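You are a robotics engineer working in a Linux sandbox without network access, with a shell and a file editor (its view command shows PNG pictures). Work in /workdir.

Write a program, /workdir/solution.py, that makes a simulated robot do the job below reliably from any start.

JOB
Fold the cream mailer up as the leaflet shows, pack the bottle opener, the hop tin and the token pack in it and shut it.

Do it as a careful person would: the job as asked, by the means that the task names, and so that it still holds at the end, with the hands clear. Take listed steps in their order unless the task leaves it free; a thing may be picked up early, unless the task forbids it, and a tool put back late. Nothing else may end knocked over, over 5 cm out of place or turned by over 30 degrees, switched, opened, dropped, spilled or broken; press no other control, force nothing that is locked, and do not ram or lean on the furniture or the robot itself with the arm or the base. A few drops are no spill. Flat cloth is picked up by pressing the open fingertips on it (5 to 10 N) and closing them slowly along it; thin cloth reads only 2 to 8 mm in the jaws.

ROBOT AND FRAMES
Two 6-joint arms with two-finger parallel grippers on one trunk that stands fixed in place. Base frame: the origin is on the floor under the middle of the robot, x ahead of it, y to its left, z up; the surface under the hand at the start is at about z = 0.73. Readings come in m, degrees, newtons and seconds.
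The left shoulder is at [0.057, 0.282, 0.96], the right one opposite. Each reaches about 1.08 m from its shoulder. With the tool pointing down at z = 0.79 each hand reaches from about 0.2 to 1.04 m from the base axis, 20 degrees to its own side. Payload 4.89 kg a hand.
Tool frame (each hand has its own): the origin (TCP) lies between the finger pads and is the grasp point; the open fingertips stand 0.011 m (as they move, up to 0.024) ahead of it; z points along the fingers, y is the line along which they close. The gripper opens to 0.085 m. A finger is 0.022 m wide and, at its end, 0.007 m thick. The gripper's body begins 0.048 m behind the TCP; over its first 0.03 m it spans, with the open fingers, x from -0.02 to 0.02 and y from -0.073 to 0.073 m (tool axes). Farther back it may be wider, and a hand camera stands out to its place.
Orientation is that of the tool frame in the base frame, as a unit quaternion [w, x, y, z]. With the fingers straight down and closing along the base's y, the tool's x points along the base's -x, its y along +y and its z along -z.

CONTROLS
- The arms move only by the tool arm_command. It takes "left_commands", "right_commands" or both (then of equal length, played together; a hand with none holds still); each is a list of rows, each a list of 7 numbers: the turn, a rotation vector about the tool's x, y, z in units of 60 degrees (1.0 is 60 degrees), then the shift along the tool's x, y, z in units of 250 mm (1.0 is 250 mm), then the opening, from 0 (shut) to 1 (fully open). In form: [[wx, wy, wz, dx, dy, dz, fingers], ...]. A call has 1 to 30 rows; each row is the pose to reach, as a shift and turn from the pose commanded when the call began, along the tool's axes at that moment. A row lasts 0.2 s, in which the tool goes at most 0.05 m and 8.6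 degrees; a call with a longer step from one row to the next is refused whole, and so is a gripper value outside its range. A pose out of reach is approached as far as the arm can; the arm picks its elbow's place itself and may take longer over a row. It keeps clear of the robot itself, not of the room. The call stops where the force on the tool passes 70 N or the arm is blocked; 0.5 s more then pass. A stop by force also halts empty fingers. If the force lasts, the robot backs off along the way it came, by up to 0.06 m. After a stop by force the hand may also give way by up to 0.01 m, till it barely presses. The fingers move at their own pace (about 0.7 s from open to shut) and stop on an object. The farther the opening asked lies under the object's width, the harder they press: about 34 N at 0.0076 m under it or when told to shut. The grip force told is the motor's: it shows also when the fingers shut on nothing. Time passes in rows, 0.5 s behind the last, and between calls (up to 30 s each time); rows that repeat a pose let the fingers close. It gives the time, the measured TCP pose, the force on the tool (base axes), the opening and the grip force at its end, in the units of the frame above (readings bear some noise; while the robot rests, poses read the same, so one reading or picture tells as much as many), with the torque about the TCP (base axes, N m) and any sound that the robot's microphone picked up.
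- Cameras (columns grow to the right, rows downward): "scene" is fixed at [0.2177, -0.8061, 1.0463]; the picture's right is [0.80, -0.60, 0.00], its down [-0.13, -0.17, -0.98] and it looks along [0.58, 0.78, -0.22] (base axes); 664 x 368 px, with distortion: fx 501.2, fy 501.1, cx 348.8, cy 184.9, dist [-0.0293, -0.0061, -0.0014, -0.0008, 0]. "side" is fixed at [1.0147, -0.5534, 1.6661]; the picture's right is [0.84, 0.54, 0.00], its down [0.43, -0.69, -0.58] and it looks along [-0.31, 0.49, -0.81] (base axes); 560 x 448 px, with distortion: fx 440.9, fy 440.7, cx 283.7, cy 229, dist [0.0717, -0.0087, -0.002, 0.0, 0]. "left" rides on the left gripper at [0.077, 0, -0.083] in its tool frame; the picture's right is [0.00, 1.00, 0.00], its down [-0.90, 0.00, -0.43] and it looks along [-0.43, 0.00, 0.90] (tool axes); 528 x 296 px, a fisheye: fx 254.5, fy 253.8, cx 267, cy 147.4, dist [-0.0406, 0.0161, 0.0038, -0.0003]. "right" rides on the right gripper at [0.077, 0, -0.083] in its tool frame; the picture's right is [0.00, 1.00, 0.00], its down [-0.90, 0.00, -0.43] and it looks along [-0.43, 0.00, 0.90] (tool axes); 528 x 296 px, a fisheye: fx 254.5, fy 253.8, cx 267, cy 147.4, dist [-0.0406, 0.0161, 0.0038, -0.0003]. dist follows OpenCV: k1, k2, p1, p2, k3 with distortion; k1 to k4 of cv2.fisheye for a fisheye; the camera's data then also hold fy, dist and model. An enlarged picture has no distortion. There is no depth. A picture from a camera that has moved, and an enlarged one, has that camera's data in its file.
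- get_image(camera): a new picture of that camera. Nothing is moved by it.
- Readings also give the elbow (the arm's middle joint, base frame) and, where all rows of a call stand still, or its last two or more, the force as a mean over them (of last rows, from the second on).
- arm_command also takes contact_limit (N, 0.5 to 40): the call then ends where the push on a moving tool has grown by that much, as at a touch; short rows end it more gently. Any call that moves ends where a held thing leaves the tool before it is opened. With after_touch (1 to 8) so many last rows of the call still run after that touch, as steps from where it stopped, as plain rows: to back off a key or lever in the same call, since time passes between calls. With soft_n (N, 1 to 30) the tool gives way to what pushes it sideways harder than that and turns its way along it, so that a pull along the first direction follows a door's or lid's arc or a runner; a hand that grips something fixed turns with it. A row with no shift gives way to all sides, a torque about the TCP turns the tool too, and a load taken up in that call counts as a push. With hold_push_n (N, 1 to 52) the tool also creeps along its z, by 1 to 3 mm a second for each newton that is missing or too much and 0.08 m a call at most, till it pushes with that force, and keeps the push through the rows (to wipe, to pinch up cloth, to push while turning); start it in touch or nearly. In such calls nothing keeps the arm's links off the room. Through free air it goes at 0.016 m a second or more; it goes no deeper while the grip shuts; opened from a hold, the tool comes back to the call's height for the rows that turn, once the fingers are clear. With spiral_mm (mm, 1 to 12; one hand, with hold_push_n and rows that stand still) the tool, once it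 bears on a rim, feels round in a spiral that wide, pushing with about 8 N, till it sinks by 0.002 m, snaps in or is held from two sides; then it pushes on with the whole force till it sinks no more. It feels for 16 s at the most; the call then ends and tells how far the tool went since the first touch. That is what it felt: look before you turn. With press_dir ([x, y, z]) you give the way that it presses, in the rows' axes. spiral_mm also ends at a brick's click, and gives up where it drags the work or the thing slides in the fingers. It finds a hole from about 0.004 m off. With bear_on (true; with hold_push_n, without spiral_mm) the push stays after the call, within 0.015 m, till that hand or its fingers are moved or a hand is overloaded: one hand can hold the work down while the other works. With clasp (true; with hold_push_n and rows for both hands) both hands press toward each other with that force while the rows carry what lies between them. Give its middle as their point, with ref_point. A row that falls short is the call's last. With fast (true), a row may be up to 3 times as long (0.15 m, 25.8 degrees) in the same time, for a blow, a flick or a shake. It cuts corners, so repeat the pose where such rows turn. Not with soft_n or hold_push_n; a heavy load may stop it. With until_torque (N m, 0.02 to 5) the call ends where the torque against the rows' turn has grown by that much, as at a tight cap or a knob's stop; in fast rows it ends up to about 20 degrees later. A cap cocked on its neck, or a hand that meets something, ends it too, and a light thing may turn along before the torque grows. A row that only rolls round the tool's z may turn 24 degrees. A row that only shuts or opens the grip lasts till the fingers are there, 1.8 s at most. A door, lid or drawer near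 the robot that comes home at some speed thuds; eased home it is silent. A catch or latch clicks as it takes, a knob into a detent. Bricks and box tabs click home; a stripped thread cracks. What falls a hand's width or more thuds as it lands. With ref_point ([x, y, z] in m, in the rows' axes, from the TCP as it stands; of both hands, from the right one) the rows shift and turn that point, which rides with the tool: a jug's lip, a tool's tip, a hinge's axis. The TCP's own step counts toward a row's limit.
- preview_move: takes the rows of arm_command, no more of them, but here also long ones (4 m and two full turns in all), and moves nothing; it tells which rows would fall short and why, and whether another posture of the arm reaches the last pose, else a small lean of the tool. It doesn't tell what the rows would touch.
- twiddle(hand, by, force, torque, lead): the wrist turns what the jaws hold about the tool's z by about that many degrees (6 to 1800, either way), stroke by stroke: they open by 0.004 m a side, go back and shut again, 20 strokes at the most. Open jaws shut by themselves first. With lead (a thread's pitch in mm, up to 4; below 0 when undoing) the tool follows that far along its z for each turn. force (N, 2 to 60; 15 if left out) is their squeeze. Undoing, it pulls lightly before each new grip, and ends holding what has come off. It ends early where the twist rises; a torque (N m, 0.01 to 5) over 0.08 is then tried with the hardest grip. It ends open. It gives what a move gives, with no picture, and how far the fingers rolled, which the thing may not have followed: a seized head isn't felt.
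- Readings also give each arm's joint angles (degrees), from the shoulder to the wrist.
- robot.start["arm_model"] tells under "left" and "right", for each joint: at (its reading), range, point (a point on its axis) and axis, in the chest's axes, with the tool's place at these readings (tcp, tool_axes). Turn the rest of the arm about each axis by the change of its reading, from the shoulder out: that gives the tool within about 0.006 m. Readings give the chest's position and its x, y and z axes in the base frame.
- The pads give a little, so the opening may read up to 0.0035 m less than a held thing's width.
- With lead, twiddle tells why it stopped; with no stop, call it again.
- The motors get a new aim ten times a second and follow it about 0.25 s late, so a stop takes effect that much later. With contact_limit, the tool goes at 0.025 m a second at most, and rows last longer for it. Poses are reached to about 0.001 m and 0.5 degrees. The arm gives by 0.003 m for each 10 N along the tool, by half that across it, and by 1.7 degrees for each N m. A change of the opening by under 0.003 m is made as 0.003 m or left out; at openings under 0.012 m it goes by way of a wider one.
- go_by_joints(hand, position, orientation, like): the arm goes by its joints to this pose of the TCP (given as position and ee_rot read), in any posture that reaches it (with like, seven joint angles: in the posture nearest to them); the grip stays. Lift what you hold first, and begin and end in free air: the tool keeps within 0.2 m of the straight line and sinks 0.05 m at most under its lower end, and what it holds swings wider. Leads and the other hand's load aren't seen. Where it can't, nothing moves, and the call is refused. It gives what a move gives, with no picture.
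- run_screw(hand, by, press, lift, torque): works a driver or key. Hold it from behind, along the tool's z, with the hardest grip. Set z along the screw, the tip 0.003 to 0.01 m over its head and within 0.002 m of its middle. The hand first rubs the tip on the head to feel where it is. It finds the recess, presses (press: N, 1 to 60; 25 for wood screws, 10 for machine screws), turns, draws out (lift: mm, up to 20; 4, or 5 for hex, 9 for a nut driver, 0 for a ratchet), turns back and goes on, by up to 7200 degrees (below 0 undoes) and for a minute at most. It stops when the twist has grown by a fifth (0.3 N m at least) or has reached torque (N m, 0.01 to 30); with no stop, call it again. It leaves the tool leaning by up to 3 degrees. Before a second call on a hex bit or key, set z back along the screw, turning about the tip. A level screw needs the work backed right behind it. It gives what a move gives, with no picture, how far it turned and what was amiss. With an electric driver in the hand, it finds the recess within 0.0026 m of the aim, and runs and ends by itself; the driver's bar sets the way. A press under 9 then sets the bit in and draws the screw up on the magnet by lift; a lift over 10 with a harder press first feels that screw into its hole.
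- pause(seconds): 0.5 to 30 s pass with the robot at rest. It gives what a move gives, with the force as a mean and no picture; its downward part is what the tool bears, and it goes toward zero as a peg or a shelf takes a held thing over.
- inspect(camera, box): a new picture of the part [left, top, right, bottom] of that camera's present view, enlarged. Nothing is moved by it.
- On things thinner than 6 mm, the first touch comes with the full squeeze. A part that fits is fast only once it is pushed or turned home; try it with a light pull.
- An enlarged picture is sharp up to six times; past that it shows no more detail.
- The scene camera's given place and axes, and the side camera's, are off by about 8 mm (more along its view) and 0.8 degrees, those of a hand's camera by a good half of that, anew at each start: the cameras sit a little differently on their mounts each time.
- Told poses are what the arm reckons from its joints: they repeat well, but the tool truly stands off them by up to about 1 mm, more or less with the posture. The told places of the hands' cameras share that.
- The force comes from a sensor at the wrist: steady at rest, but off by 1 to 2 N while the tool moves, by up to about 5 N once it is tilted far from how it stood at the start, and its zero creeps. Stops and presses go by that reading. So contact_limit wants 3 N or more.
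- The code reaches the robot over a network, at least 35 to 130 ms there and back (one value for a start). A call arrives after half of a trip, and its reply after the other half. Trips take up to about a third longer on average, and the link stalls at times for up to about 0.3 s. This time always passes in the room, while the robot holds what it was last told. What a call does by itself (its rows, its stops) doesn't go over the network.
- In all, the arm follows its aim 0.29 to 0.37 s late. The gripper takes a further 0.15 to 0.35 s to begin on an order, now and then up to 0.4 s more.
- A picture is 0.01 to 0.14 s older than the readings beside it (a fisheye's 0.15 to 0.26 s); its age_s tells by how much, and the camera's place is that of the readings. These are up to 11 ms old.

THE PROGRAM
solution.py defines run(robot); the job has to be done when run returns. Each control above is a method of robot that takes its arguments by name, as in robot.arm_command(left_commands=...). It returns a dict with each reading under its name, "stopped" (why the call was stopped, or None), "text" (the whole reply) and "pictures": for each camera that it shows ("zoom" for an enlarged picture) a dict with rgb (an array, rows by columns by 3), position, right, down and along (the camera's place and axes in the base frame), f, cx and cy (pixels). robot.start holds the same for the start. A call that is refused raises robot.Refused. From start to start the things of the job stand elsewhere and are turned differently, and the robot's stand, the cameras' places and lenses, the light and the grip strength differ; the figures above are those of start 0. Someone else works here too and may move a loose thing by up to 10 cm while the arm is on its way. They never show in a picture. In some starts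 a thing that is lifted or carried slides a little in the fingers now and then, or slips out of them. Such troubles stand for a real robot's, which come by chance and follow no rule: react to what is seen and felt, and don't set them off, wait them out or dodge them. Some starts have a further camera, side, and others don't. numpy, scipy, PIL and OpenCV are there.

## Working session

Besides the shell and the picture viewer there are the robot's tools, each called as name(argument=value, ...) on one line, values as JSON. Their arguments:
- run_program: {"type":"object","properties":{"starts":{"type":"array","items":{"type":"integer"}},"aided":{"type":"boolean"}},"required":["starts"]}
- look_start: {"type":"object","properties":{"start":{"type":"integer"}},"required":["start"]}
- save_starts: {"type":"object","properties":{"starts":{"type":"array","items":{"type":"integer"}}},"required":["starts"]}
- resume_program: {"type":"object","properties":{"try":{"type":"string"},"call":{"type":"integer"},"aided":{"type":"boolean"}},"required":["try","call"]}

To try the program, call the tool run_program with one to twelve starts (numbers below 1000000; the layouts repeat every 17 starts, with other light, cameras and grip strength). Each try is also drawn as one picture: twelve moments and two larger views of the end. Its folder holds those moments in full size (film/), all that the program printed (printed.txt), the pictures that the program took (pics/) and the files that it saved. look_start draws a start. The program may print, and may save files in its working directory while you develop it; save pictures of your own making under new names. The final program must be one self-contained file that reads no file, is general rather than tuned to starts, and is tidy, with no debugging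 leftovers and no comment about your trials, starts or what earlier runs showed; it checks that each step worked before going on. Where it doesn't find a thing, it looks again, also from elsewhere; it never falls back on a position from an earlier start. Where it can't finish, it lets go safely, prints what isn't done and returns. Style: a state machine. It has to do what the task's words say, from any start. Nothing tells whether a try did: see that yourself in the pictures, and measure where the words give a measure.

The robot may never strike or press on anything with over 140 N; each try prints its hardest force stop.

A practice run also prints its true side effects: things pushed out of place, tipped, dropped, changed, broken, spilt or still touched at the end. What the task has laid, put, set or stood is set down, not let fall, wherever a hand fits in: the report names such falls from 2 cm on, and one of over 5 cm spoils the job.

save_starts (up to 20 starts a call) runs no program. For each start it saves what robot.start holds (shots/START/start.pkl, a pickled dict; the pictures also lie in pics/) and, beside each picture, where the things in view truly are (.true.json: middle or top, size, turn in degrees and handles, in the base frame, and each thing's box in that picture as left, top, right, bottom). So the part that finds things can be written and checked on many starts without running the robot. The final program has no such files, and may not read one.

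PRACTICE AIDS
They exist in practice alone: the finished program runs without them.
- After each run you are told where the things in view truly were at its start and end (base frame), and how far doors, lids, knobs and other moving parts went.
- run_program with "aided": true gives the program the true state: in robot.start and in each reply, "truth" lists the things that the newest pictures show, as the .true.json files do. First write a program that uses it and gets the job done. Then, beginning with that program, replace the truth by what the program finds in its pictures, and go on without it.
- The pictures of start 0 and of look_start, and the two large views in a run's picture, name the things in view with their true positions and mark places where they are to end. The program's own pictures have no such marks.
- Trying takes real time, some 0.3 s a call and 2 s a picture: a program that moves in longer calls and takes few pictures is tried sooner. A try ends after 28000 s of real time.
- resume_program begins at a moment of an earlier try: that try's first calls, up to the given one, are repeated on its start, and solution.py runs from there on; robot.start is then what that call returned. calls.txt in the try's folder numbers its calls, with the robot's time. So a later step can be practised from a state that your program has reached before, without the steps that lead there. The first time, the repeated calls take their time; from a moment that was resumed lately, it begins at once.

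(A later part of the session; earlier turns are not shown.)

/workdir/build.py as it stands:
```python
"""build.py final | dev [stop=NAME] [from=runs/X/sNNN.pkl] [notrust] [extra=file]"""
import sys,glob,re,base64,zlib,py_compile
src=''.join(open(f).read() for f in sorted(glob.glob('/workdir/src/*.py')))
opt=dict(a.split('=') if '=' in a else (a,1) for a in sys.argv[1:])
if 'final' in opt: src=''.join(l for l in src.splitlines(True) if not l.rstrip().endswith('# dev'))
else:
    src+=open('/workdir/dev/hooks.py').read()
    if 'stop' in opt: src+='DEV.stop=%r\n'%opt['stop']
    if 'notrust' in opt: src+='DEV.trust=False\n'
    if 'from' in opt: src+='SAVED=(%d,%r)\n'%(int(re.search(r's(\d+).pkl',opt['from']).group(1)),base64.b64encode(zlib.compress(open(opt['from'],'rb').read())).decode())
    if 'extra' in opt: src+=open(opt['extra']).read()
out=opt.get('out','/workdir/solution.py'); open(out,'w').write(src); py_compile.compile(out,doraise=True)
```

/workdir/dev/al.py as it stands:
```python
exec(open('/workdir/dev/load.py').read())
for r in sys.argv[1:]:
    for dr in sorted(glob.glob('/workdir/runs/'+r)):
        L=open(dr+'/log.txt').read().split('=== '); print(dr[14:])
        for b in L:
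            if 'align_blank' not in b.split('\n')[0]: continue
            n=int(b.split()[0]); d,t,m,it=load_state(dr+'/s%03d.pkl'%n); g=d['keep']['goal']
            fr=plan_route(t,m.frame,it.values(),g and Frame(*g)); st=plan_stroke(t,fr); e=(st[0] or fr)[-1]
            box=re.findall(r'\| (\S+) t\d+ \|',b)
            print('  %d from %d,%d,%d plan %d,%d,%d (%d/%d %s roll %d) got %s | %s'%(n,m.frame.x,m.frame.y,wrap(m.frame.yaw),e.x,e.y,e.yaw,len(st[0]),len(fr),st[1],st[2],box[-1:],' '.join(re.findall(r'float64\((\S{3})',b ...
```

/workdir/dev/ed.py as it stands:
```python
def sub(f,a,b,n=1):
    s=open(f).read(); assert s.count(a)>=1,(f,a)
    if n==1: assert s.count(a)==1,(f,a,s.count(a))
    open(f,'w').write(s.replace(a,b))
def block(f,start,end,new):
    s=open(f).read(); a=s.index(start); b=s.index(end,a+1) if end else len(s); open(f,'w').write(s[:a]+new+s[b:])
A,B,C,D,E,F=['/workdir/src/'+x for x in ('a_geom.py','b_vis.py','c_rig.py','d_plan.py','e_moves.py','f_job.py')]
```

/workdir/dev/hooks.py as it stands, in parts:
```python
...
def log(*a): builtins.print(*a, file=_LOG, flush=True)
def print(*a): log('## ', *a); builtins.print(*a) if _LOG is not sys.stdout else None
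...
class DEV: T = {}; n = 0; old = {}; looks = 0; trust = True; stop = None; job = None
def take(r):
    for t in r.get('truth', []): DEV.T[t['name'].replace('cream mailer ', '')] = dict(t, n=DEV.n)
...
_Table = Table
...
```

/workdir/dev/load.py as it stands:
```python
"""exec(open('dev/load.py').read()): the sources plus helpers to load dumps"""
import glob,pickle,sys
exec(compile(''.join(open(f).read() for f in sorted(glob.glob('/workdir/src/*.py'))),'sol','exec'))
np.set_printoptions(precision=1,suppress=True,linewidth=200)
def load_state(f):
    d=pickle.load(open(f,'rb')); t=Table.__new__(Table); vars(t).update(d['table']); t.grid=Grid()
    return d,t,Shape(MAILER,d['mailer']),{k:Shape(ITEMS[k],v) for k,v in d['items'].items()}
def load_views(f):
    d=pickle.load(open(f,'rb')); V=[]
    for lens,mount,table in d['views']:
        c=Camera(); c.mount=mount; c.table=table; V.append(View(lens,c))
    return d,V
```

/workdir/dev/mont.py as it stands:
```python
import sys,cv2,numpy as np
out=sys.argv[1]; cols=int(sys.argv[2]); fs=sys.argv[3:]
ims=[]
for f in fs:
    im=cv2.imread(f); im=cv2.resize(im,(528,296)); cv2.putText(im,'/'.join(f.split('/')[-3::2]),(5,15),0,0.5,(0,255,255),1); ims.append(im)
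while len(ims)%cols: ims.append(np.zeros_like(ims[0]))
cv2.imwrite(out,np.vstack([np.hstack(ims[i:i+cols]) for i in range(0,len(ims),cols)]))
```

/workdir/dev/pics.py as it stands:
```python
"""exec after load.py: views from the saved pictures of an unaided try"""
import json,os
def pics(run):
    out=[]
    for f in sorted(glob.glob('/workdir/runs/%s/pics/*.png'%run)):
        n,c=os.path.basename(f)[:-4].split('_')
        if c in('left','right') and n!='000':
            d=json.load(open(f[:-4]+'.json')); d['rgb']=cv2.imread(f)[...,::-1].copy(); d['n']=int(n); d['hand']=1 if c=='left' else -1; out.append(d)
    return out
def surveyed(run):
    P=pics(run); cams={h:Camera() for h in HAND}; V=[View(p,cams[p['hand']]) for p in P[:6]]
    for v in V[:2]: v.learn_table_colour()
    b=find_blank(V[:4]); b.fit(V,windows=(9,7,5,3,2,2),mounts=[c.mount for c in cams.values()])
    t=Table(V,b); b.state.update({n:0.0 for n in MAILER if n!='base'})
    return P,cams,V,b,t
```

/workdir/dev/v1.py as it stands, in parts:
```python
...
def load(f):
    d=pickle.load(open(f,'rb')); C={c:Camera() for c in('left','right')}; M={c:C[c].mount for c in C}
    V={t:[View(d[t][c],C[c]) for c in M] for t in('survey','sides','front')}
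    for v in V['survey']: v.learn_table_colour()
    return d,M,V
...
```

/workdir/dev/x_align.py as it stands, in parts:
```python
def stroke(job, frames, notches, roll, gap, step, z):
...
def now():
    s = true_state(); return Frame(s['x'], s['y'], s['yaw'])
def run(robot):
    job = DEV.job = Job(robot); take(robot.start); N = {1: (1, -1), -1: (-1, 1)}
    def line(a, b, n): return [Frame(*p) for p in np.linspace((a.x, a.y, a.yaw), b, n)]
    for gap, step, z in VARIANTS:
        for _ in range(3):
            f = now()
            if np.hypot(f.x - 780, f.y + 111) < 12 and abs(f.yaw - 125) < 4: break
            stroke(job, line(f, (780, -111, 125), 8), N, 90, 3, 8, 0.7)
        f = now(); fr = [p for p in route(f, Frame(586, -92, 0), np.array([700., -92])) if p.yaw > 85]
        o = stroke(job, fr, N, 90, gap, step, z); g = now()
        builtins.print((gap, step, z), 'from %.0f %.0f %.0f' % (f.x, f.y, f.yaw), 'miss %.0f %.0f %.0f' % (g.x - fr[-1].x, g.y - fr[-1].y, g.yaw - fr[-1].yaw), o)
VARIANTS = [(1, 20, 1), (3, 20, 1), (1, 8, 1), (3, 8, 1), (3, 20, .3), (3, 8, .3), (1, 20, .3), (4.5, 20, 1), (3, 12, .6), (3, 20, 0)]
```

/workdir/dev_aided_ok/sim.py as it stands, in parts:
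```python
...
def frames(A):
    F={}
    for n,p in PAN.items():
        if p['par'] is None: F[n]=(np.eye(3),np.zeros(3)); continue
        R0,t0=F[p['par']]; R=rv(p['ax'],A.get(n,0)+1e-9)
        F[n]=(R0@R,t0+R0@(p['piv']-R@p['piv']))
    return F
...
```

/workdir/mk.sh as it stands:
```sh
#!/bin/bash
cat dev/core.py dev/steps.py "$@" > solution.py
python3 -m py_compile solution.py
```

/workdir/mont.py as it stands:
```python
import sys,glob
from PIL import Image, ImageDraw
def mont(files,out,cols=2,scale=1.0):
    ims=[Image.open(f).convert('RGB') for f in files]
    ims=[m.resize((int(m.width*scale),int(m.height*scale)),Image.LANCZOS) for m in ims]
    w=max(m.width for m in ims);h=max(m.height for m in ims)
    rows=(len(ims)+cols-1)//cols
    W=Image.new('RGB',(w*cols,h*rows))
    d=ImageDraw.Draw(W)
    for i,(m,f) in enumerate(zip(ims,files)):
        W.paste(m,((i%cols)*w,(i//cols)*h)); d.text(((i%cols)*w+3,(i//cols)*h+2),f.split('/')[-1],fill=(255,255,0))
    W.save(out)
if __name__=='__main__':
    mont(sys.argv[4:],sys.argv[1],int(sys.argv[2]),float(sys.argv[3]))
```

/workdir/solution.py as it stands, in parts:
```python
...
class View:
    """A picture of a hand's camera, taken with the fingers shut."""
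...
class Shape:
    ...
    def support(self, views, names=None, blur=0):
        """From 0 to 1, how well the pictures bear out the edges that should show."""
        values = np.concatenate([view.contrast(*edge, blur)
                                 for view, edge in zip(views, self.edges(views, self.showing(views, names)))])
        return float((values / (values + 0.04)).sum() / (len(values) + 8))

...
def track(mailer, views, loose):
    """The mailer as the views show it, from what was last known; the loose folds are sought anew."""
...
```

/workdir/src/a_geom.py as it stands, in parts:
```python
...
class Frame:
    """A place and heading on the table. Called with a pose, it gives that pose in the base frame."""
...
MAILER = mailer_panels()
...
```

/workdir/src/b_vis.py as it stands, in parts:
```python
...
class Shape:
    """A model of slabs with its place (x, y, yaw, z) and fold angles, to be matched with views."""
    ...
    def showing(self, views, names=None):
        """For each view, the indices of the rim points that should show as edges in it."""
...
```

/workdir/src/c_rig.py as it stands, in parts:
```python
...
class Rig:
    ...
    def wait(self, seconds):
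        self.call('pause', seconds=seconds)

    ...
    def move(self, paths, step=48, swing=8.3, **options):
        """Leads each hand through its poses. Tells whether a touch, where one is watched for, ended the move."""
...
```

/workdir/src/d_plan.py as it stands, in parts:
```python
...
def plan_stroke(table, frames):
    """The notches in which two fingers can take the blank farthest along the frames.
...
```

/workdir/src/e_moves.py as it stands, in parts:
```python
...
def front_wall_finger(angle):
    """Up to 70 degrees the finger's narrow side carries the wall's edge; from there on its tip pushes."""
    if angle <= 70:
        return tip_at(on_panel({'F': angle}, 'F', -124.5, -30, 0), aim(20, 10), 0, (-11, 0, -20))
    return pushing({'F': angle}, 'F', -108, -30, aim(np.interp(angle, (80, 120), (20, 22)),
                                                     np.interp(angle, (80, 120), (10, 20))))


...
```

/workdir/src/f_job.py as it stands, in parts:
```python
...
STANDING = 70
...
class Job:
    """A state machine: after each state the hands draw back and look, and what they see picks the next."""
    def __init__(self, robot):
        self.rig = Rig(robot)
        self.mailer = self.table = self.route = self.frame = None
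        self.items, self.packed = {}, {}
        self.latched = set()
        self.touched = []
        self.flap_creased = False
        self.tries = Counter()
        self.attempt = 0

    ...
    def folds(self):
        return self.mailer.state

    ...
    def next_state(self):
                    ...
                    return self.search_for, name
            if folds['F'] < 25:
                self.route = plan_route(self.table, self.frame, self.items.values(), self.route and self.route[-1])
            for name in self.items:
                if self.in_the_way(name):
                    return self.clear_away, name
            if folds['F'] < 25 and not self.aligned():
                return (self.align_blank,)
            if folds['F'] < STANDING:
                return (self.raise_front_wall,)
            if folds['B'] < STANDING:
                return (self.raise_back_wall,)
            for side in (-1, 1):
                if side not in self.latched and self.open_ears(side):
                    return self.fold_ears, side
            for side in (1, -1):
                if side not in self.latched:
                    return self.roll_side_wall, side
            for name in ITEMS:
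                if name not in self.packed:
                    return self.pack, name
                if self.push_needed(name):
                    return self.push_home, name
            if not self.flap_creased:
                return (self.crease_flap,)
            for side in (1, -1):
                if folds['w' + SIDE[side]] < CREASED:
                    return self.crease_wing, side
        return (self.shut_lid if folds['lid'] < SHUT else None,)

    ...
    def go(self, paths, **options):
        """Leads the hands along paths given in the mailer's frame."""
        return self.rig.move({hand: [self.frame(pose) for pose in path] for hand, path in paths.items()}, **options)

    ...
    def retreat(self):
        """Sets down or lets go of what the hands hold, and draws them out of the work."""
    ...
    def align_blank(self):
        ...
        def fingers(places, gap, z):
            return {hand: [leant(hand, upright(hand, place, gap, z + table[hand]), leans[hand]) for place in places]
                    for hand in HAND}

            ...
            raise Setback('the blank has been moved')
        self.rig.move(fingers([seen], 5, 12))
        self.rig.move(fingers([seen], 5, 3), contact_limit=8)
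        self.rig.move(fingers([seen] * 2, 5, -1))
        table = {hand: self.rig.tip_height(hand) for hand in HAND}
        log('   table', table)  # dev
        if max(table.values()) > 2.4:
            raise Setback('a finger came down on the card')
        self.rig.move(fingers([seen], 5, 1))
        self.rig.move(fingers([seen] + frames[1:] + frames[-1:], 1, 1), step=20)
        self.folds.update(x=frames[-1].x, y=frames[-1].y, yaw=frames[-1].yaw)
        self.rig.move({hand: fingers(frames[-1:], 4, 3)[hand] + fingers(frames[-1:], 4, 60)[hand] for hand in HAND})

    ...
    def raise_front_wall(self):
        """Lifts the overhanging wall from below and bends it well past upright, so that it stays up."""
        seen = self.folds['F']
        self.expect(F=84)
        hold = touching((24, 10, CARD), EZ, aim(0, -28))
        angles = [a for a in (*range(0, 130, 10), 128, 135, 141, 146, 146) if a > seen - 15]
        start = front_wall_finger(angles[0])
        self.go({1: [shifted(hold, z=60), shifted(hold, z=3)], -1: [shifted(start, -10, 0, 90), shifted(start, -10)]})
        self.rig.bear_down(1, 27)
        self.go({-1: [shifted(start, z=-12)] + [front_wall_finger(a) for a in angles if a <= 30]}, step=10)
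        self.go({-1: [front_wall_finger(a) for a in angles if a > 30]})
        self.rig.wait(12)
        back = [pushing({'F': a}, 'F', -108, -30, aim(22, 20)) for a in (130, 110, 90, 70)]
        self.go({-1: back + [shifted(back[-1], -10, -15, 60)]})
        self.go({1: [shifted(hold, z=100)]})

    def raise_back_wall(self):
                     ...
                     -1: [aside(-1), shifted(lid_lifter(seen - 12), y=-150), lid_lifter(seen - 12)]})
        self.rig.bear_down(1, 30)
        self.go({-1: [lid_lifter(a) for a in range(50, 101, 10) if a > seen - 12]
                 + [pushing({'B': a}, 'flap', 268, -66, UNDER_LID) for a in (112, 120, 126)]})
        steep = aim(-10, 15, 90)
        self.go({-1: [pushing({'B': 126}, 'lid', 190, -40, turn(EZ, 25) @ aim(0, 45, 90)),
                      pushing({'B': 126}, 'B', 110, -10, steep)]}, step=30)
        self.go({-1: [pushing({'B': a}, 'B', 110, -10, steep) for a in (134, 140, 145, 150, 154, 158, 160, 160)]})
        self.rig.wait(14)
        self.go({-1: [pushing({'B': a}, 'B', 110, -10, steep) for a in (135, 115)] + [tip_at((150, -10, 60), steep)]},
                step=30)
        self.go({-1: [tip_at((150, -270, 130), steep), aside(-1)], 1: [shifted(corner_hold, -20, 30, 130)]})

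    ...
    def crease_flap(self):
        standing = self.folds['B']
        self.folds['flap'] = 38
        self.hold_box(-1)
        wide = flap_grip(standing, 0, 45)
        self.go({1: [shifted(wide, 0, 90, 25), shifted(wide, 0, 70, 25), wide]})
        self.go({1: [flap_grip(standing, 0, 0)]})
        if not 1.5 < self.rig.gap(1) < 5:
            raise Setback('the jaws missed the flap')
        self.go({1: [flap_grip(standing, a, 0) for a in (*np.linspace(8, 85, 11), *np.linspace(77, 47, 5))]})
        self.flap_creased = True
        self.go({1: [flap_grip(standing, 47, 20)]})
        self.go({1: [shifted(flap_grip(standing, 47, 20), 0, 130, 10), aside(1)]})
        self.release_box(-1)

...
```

```bash
cd /workdir && for r in 033 034 035; do d=$(ls -d runs/${r}_* | head -1); echo "== $r: $(ls -d runs/${r}_* | wc -l) tries"; grep -n "frames\[1:\] +" $d/solution.py | cut -c1-150; done; python3 dev/al.py '035*' '036*' '038*' '039*' 2>&1 | cut -c1-130 | sed 's/{1: //; s/-1: //; s/}//' | head -50
```

```text
== 033: 1 tries
1180:        self.rig.move(fingers([seen] + frames[1:] + frames[-1:], 1.5, 1.2), step=20)
== 034: 10 tries
1178:        self.rig.move(fingers([seen] + frames[1:] + frames[-1:], 1.5, 1.2), step=20)
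== 035: 4 tries
1178:        self.rig.move(fingers([seen] + frames[1:] + frames[-1:], 1.5, 0), step=15)
035_start207
  26 from 559,-2,132 plan 591,-101,86 (13/31 (1, -1), (-1, 1) roll 90) got ['601,-95,2,91'] | 1.4 1.1
  38 from 599,-95,91 plan 481,-46,0 (21/21 (1, 1), (-1, -1) roll 90) got ['488,-46,2,1'] | 1.3 1.0
035_start214
  40 from 541,13,-52 plan 444,-69,0 (15/15 (-1, 1), (1, -1) roll 0) got ['502,-35,2,-37'] | 1.1 1.3
  52 from 502,-34,-37 plan 444,-69,0 (12/12 (-1, 1), (1, -1) roll 0) got ['451,-69,2,-2'] | 1.1 1.2
035_start217
  26 from 635,-70,16 plan 536,3,0 (5/5 (-1, 1), (1, -1) roll 0) got ['543,4,2,-2'] | 0.4 0.9
035_start218
  26 from 746,16,-37 plan 586,-61,0 (15/15 (-1, 1), (1, -1) roll 0) got ['593,-62,2,-2'] | 0.9 0.8
036_start207
  35 from 560,-2,132 plan 591,-101,86 (13/31 (1, -1), (-1, 1) roll 90) got ['577,-21,2,131'] | 1.3 1.1
  47 from 577,-21,131 plan 594,-101,89 (11/29 (1, -1), (-1, 1) roll 90) got ['612,-64,2,130'] | 1.3 1.3
  59 from 612,-63,129 plan 593,-101,88 (10/28 (1, -1), (-1, 1) roll 90) got ['616,-70,2,128'] | 1.3 1.0
  71 from 615,-70,128 plan 592,-101,87 (9/27 (1, -1), (-1, 1) roll 90) got ['622,-89,2,121'] | 1.3 1.1
  83 from 622,-89,121 plan 591,-101,86 (8/26 (1, -1), (-1, 1) roll 90) got ['615,-96,2,110'] | 1.5 1.1
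  95 from 614,-95,109 plan 591,-101,86 (6/24 (1, -1), (-1, 1) roll 90) got ['604,-95,2,99'] | 1.5 1.1
  107 from 603,-95,98 plan 592,-101,87 (4/22 (1, -1), (-1, 1) roll 90) got ['599,-97,2,92'] | 1.5 0.9
  119 from 598,-97,92 plan 481,-46,0 (21/21 (1, 1), (-1, -1) roll 90) got [] | 
036_start214
  40 from 541,13,-52 plan 444,-69,0 (15/15 (-1, 1), (1, -1) roll 0) got ['508,-32,1,-43'] | 1.0 1.0
  52 from 507,-31,-43 plan 444,-69,0 (13/13 (-1, 1), (1, -1) roll 0) got ['499,-44,2,-31'] | 1.2 1.0
  64 from 499,-43,-30 plan 444,-69,0 (11/11 (-1, 1), (1, -1) roll 0) got ['497,-63,2,-12'] | 1.2 1.1
  76 from 496,-62,-12 plan 444,-69,0 (4/4 (1, 1), (1, -1) roll 0) got ['455,-71,2,-3'] | 1.1 1.0
036_start217
  26 from 635,-70,16 plan 536,3,0 (5/5 (-1, 1), (1, -1) roll 0) got ['588,-28,1,3'] | 0.3 1.0
  38 from 587,-28,2 plan 536,3,0 (4/4 (1, 1), (1, -1) roll 0) got ['569,-13,2,-2'] | 0.6 0.9
  50 from 568,-12,-1 plan 536,3,0 (3/3 (1, 1), (1, -1) roll 0) got ['555,-1,2,-4'] | 0.5 1.1
  62 from 554,-1,-3 plan 536,3,0 (2/2 (1, 1), (1, -1) roll 0) got ['547,1,2,-3'] | 0.4 0.9
038_start217
  26 from 635,-70,16 plan 536,3,0 (5/5 (-1, 1), (1, -1) roll 0) got ['672,-100,2,-5'] | 
039_start217
```

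```bash
cd /workdir && python3 - <<'EOF'
s=open('dev/x_align.py').read()
s=s[:s.index('def run(robot):')]+'''
def run(robot):
    job = DEV.job = Job(robot); take(robot.start); table = _Table.__new__(_Table); table.edge = 500.
    P0 = (586, -92, 0)
    TOUR = [(780, -111, 125), (700, -146, 90), P0, (685, -150, 16), P0, (680, -20, -52), P0, (700, -146, 90)]
    for gap, step, z in VARIANTS:
        out = []
        for goal in TOUR:
            for k in range(4):
                f = now()
                if np.hypot(f.x - goal[0], f.y - goal[1]) < 13 and abs(f.yaw - goal[2]) < 4.5: break
                a = np.array((f.x, f.y, f.yaw)); n = int(np.abs((goal - a) / (25, 25, 6.1)).max()) + 2
                fr, N, roll = plan_stroke(table, [Frame(*p) for p in np.linspace(a, goal, n)])
                if len(fr) < 2: out.append('X'); break
                try: o = stroke(job, fr, N, roll, gap, step, z)
                except Setback as e: out.append(str(e)[:30]); job.retreat(); continue
                g = now(); m = (g.x - fr[-1].x, g.y - fr[-1].y, g.yaw - fr[-1].yaw); log(goal, o, m)
                out.append('.' if np.hypot(*m[:2]) < 13 and abs(m[2]) < 4.5 else '[%.0f %.0f %.0f F%s]' % (*m, o.split('Fz')[1]))
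            out.append('|')
        builtins.print((gap, step, z), ''.join(out))
VARIANTS = [(1, 20, 1), (2, 12, .3), (2, 12, 0), (2, 8, .3), (2, 12, -.4), (2, 8, 0)]
'''
open('dev/x_align.py','w').write(s)
EOF
python3 build.py dev extra=dev/x_align.py
```

```text
(no output)
```

resume_program(try="045_start357", call=180, aided=true)

```text
start 357: the program ran to its end; ended at 1072 s after 429 calls; force stops 2, the hardest at 70 N; side effects: none; picture: runs/050_start357/film.png
truly, at the start (base frame, m): cream mailer middle [0.806, -0.091, 0.731], turned 43.0 degrees; bottle opener middle [0.862, 0.229, 0.739], turned -94.0 degrees; cream mailer inside top [0.803, -0.088, 0.733], turned 43.0 degrees; hop tin middle [0.66, 0.359, 0.739], turned -175.0 degrees; token pack middle [0.735, -0.421, 0.739], turned 179.0 degrees; cream mailer left inner wall middle [0.656, -0.229, 0.731], turned to 0.0 degrees (shut 90.0, open 0.0); cream mailer left wall top middle [0.681, -0.206, 0.731], turned to 0.0 degrees (shut 90.0, open 0.0); cream mailer left back ear middle [0.65, -0.11, 0.731], turned to 0.0 degrees (shut 90.0, open 0.0); cream mailer left outer wall middle [0.707, -0.183, 0.731], turned to 0.0 degrees (shut 90.0, open 0.0); cream mailer left lid wing middle [0.596, -0.033, 0.731], turned to 0.0 degrees (shut 90.0, open 0.0); cream mailer tuck flap middle [0.622, 0.109, 0.731], turned to -0.0 degrees (shut 90.0, open 0.0); cream mailer left front ear middle [0.774, -0.245, 0.731], turned to -0.0 degrees (shut 90.0, open 0.0); cream mailer back wall middle [0.743, -0.023, 0.731], turned to -0.0 degrees (shut 90.0, open 0.0); cream mailer right lid wing middle [0.766, 0.123, 0.731], turned to 0.0 degrees (shut 90.0, open 0.0); cream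 mailer lid middle [0.681, 0.045, 0.731], turned to -0.0 degrees (shut 90.0, open 0.0); cream mailer front wall middle [0.869, -0.16, 0.731], turned to 0.0 degrees (shut 90.0, open 0.0)
truly, at the end (base frame, m): cream mailer middle [0.696, -0.146, 0.732], turned -1.0 degrees; bottle opener middle [0.862, 0.229, 0.739], turned -94.0 degrees; cream mailer inside top [0.696, -0.142, 0.733], turned -1.0 degrees; hop tin middle [0.66, 0.359, 0.739], turned -175.0 degrees; token pack middle [0.735, -0.421, 0.739], turned 179.0 degrees; cream mailer left back ear middle [0.57, -0.053, 0.732], turned to 0.0 degrees (shut 90.0, open 0.0); cream mailer right front ear middle [0.822, -0.24, 0.732], turned to 0.0 degrees (shut 90.0, open 0.0); cream mailer left wall top middle [0.526, -0.144, 0.732], turned to -0.1 degrees (shut 90.0, open 0.0); cream mailer right wall top middle [0.866, -0.149, 0.732], turned to 0.4 degrees (shut 90.0, open 0.0); cream mailer left outer wall middle [0.561, -0.145, 0.732], turned to 0.0 degrees (shut 90.0, open 0.0); cream mailer right inner wall middle [0.9, -0.149, 0.732], turned to -0.0 degrees (shut 90.0, open 0.0); cream mailer left inner wall middle [0.492, -0.144, 0.732], turned to 0.1 degrees (shut 90.0, open 0.0); cream mailer right outer wall middle [0.831, -0.148, 0.732], turned to 0.0 degrees (shut 90.0, open 0.0); cream mailer left lid wing middle [0.583, 0.041, 0.732], turned to 0.0 degrees (shut 90.0, open 0.0); cream mailer back wall middle [0.697, -0.053, 0.731], turned to -0.0 degrees (shut 90.0, open 0.0); cream mailer left front ear middle [0.567, -0.236, 0.732], turned to 0.0 degrees (shut 90.0, open 0.0)
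truly, parts that move: cream mailer left inner wall turns from 90 (shut) to 0 (open) degrees: 0 at the start, 0 to 0.2 on the way, 0.1 at the end; cream mailer left wall top turns from 90 (shut) to 0 (open) degrees: 0 at the start, -0.1 to 0.2 on the way, -0.1 at the end; cream mailer left back ear turns from 90 (shut) to 0 (open) degrees: 0 at the start, 0 to 0.2 on the way, 0 at the end; cream mailer left outer wall turns from 90 (shut) to 0 (open) degrees: 0 at the start, 0 to 0 on the way, 0 at the end; cream mailer left lid wing turns from 90 (shut) to 0 (open) degrees: 0 at the start, 0 to 0 on the way, 0 at the end; cream mailer tuck flap turns from 90 (shut) to 0 (open) degrees: -0 at the start, -0 to -0 on the way, 0 at the end; cream mailer left front ear turns from 90 (shut) to 0 (open) degrees: -0 at the start, -0 to 0.3 on the way, 0 at the end; cream mailer back wall turns from 90 (shut) to 0 (open) degrees: -0 at the start, -0.1 to -0 on the way, -0 at the end
(1, 20, 1) .|[10 -12 7 F 3 5].|.|.|[38 -38 9 F -0 8][16 -18 3 F -0 3].|[-10 -16 4 F 0 6].|.|.|
(2, 12, 0.3) .|.|.|.|[16 -16 3 F 1 5].|.|.|.|
(2, 12, 0) .|.|.|.|[16 -16 3 F 2 6].|stopped in row 11 (left hand):.|.|.|
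(2, 8, 0.3) .|.|.|.|.|.|.|.|
(2, 12, -0.4) .|.|.|stopped in row 15 (right hand).|[16 -16 3 F 2 7].|.|.|.|
(2, 8, 0) .|[10 -14 6 F 3 6].|.|.|[16 -18 3 F 0 6].|.|.|.|
```

```bash
cd /workdir && cp final_041.py solution.py; cat > /tmp/a.py <<'EOF'
exec(open('dev/load.py').read()); exec(open('dev/pics.py').read())
P,cams,V,b,t=surveyed('045_start356')
print([p['n'] for p in P][-14:])
def views(k): return [View(p,cams[p['hand']]) for p in P[k:k+2 or None]]
def show(m,v): print('%.2f'%m.support(v),{k:round(x,1) for k,x in m.state.items() if abs(x)>.5})
b.state.update(x=590,y=-11,yaw=0,F=84); v=views(-10); b=track(b,v,['F']); show(b,v)
b.state.update(x=610,B=90,eBL=-24,eBR=-24); v=views(-8); b=track(b,v,['F','B','eBL','eBR']); show(b,v)
for k,l in ((-6,['eFR','eBR']),(-4,['eFR']),(-2,['eFR'])):
    b.state.update({n:84 for n in l},x=615); v=views(k); b=track(b,v,['F','B']+l); show(b,v)
EOF
python3 /tmp/a.py; python3 dev/mont.py /tmp/m.png 2 $(ls runs/045_start356/pics/*.png | tail -4)
```

```text
[59, 60, 69, 70, 79, 80, 108, 109, 128, 129, 143, 144, 158, 159]
0.71 {'x': np.float64(644.3), 'y': np.float64(-13.6), 'yaw': np.float64(7.3), 'F': np.float64(72.5)}
0.59 {'x': np.float64(588.8), 'y': np.float64(-10.3), 'yaw': np.float64(0.7), 'F': np.float64(73.8), 'B': np.float64(90.1), 'eBL': np.float64(-25.0), 'eBR': np.float64(-23.2)}
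0.65 {'x': np.float64(614.8), 'y': np.float64(-9.5), 'F': np.float64(73.0), 'B': np.float64(81.5), 'eBL': np.float64(-25.0), 'eFR': np.float64(2.1), 'eBR': np.float64(80.8)}
0.64 {'x': np.float64(614.3), 'y': np.float64(-9.7), 'F': np.float64(73.2), 'B': np.float64(82.3), 'eBL': np.float64(-25.0), 'eFR': np.float64(2.1), 'eBR': np.float64(80.8)}
0.64 {'x': np.float64(615.3), 'y': np.float64(-9.8), 'F': np.float64(73.1), 'B': np.float64(82.8), 'eBL': np.float64(-25.0), 'eFR': np.float64(2.1), 'eBR': np.float64(80.8)}
```

View /tmp/m.png

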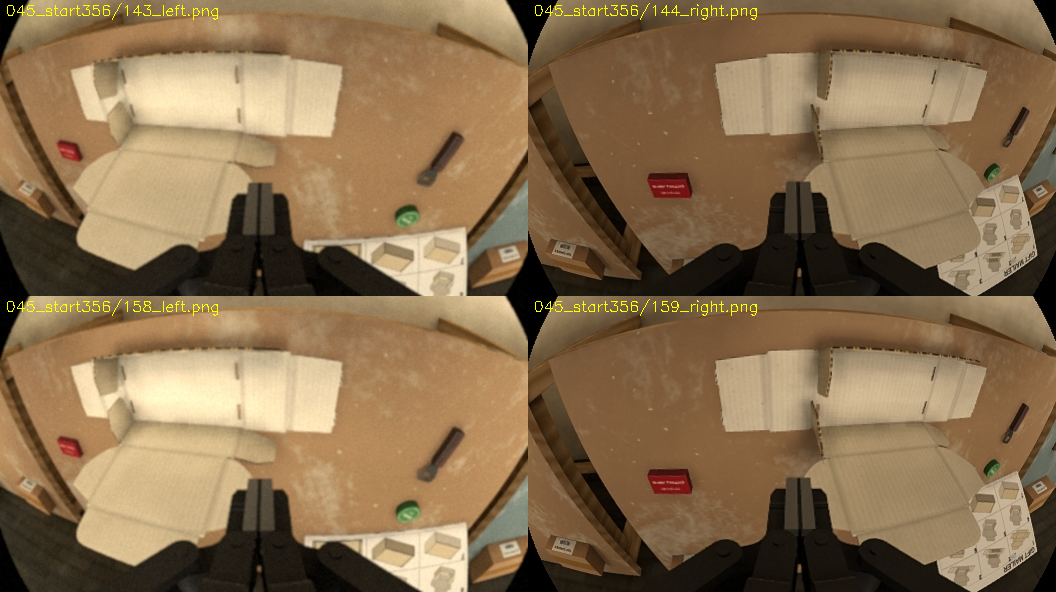

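```bash
cd /workdir && cat >> /tmp/a.py <<'EOF'
for F in (73,71):
  for names in (['eFR'],None):
    print(F,names,' '.join('%d:%.2f'%(a,Shape(MAILER,{**b.state,'F':F,'eFR':a}).support(v,names,1.5)) for a in (-12,-6,0,3,6,12,30,60,78,84,87,90,96)))
for a in (3,87):
    s=Shape(MAILER,{**b.state,'eFR':a}); print(a,[len(k) for k in s.showing(v,['eFR'])],[round(s.support([x],['eFR'],1.5),2) for x in v],[round(s.support([x],['eFR'],0),2) for x in v])
EOF
python3 /tmp/a.py | tail -6; ls runs/040*/v*track.pkl runs/034*/v*track.pkl | wc -l; ls dev
```

```text
73 ['eFR'] -12:0.12 -6:0.31 0:0.54 3:0.54 6:0.44 12:0.21 30:0.03 60:0.17 78:0.34 84:0.45 87:0.47 90:0.46 96:0.36
73 None -12:0.62 -6:0.64 0:0.65 3:0.65 6:0.64 12:0.62 30:0.61 60:0.60 78:0.62 84:0.63 87:0.63 90:0.63 96:0.62
71 ['eFR'] -12:0.09 -6:0.19 0:0.45 3:0.53 6:0.47 12:0.24 30:0.04 60:0.12 78:0.31 84:0.42 87:0.45 90:0.44 96:0.35
71 None -12:0.58 -6:0.59 0:0.62 3:0.63 6:0.62 12:0.60 30:0.58 60:0.57 78:0.59 84:0.60 87:0.60 90:0.60 96:0.59
3 [32, 32] [0.47, 0.51] [0.52, 0.33]
87 [49, 44] [0.44, 0.43] [0.46, 0.49]
460
al.py
brief.py
core.py
dry.py
e1.py
e10.py
e11.py
e12.py
e13.py
e14.py
e15.py
e16.py
e17.py
e18.py
e19.py
e2.py
e20.py
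e21.py
e22.py
e23.py
e24.py
e3.py
e4.py
e5.py
e6.py
e7.py
e8.py
e9.py
ed.py
hooks.py
it.py
layouts.py
lib.py
load.py
mont.py
p1.py
p2.py
p3.py
p4.py
p5.py
p6.py
peek.py
pics.py
poses.txt
sim.py
steps.py
steps_old.py
tr.py
util.py
v1.py
v3.py
x_align.py
x_front.py
x_prev.py
x_prev2.py
```

```bash
cd /workdir && cat > /tmp/b.py <<'EOF'
exec(open('dev/load.py').read())
from multiprocessing import Pool
def one(f):
    d,V=load_views(f); T=d['truth']; out=[]
    if not T or T.get('F',0)<60 or T.get('B',0)<60 or T.get('lid',0)>20: return out
    st={**d['prior'],**T}
    for e in ('eFL','eFR','eBL','eBR'):
        if st['o'+e[2]]>30: continue
        s=lambda A:max(Shape(MAILER,{**st,e:a}).support(V,[e],1.5) for a in A)
        out.append((e,T[e],s(range(75,96,3)),s(range(-30,46,3)),T['F']))
    return out
R=[x for o in Pool(8).map(one,sorted(glob.glob('runs/040*/v*track.pkl')+glob.glob('runs/034*/v*track.pkl'))) for x in o]
for k in 'FB':
    for name,sel in (('folded',lambda a:a>70),('open',lambda a:a<40)):
        D=np.array([r[2]-r[3] for r in R if r[0][1]==k and sel(r[1])]); print(k,name,len(D),'folded-open score: min %.2f median %.2f max %.2f'%(D.min(),np.median(D),D.max()))
print('F',np.percentile([r[4] for r in R],[0,10,50,100]))
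EOF
OMP_NUM_THREADS=1 python3 - <<'EOF'
import multiprocessing as mp; mp.set_start_method('fork'); exec(open('/tmp/b.py').read())
EOF
```

```text
F folded 82 folded-open score: min 0.20 median 0.30 max 0.40
F open 57 folded-open score: min -0.41 median -0.37 max -0.28
B folded 82 folded-open score: min 0.19 median 0.31 max 0.40
B open 57 folded-open score: min -0.37 median -0.23 max -0.13
F [79.2 82.5 83.8 89.3]
```

```bash
cd /workdir && cat > /tmp/e.py <<'EOF'
exec(open('/workdir/dev/ed.py').read())
sub(F,"        self.flap_creased = False\n","        self.creased = set()\n")
sub(F,"            if folds['F'] < STANDING:\n                return (self.raise_front_wall,)","            if folds['F'] < STANDING or 'F' not in self.creased:\n                return (self.raise_front_wall,)")
sub(F,"            if folds['B'] < STANDING:\n                return (self.raise_back_wall,)","            if folds['B'] < STANDING or 'B' not in self.creased:\n                return (self.raise_back_wall,)")
sub(F,"if not self.flap_creased:","if 'flap' not in self.creased:")
sub(F,"        self.flap_creased = True\n","        self.creased.add('flap')\n")
sub(F,"""        self.go({-1: [front_wall_finger(a) for a in angles if a > 30]})
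        self.rig.wait(12)
""","""        self.go({-1: [front_wall_finger(a) for a in angles if 30 < a <= 120]}, step=6)
        self.go({-1: [front_wall_finger(a) for a in angles if a > 120]}, step=2)
        self.rig.wait(12)
        self.creased.add('F')
""")
sub(F,"        self.rig.wait(14)\n","        self.rig.wait(14)\n        self.creased.add('B')\n")
sub(F,"""        self.rig.move(fingers([seen], 5, 1))
        self.rig.move(fingers([seen] + frames[1:] + frames[-1:], 1, 1), step=20)
""","""        skim = max(0.5 - 0.1 * self.attempt, 0.2)
        self.rig.move(fingers([seen], 5, skim))
        self.rig.move(fingers([seen] + frames[1:] + frames[-1:], 2, skim), step=8)
""")
EOF
python3 /tmp/e.py && python3 build.py dev notrust stop=raise_back_wall && grep -n "flap_creased" src/*.py dev/hooks.py; grep -n "bear_down(1, 2[27])\|touching((24" src/f_job.py
```

```text
284:        hold = touching((24, 10, CARD), EZ, aim(0, -28))
288:        self.rig.bear_down(1, 27)
```

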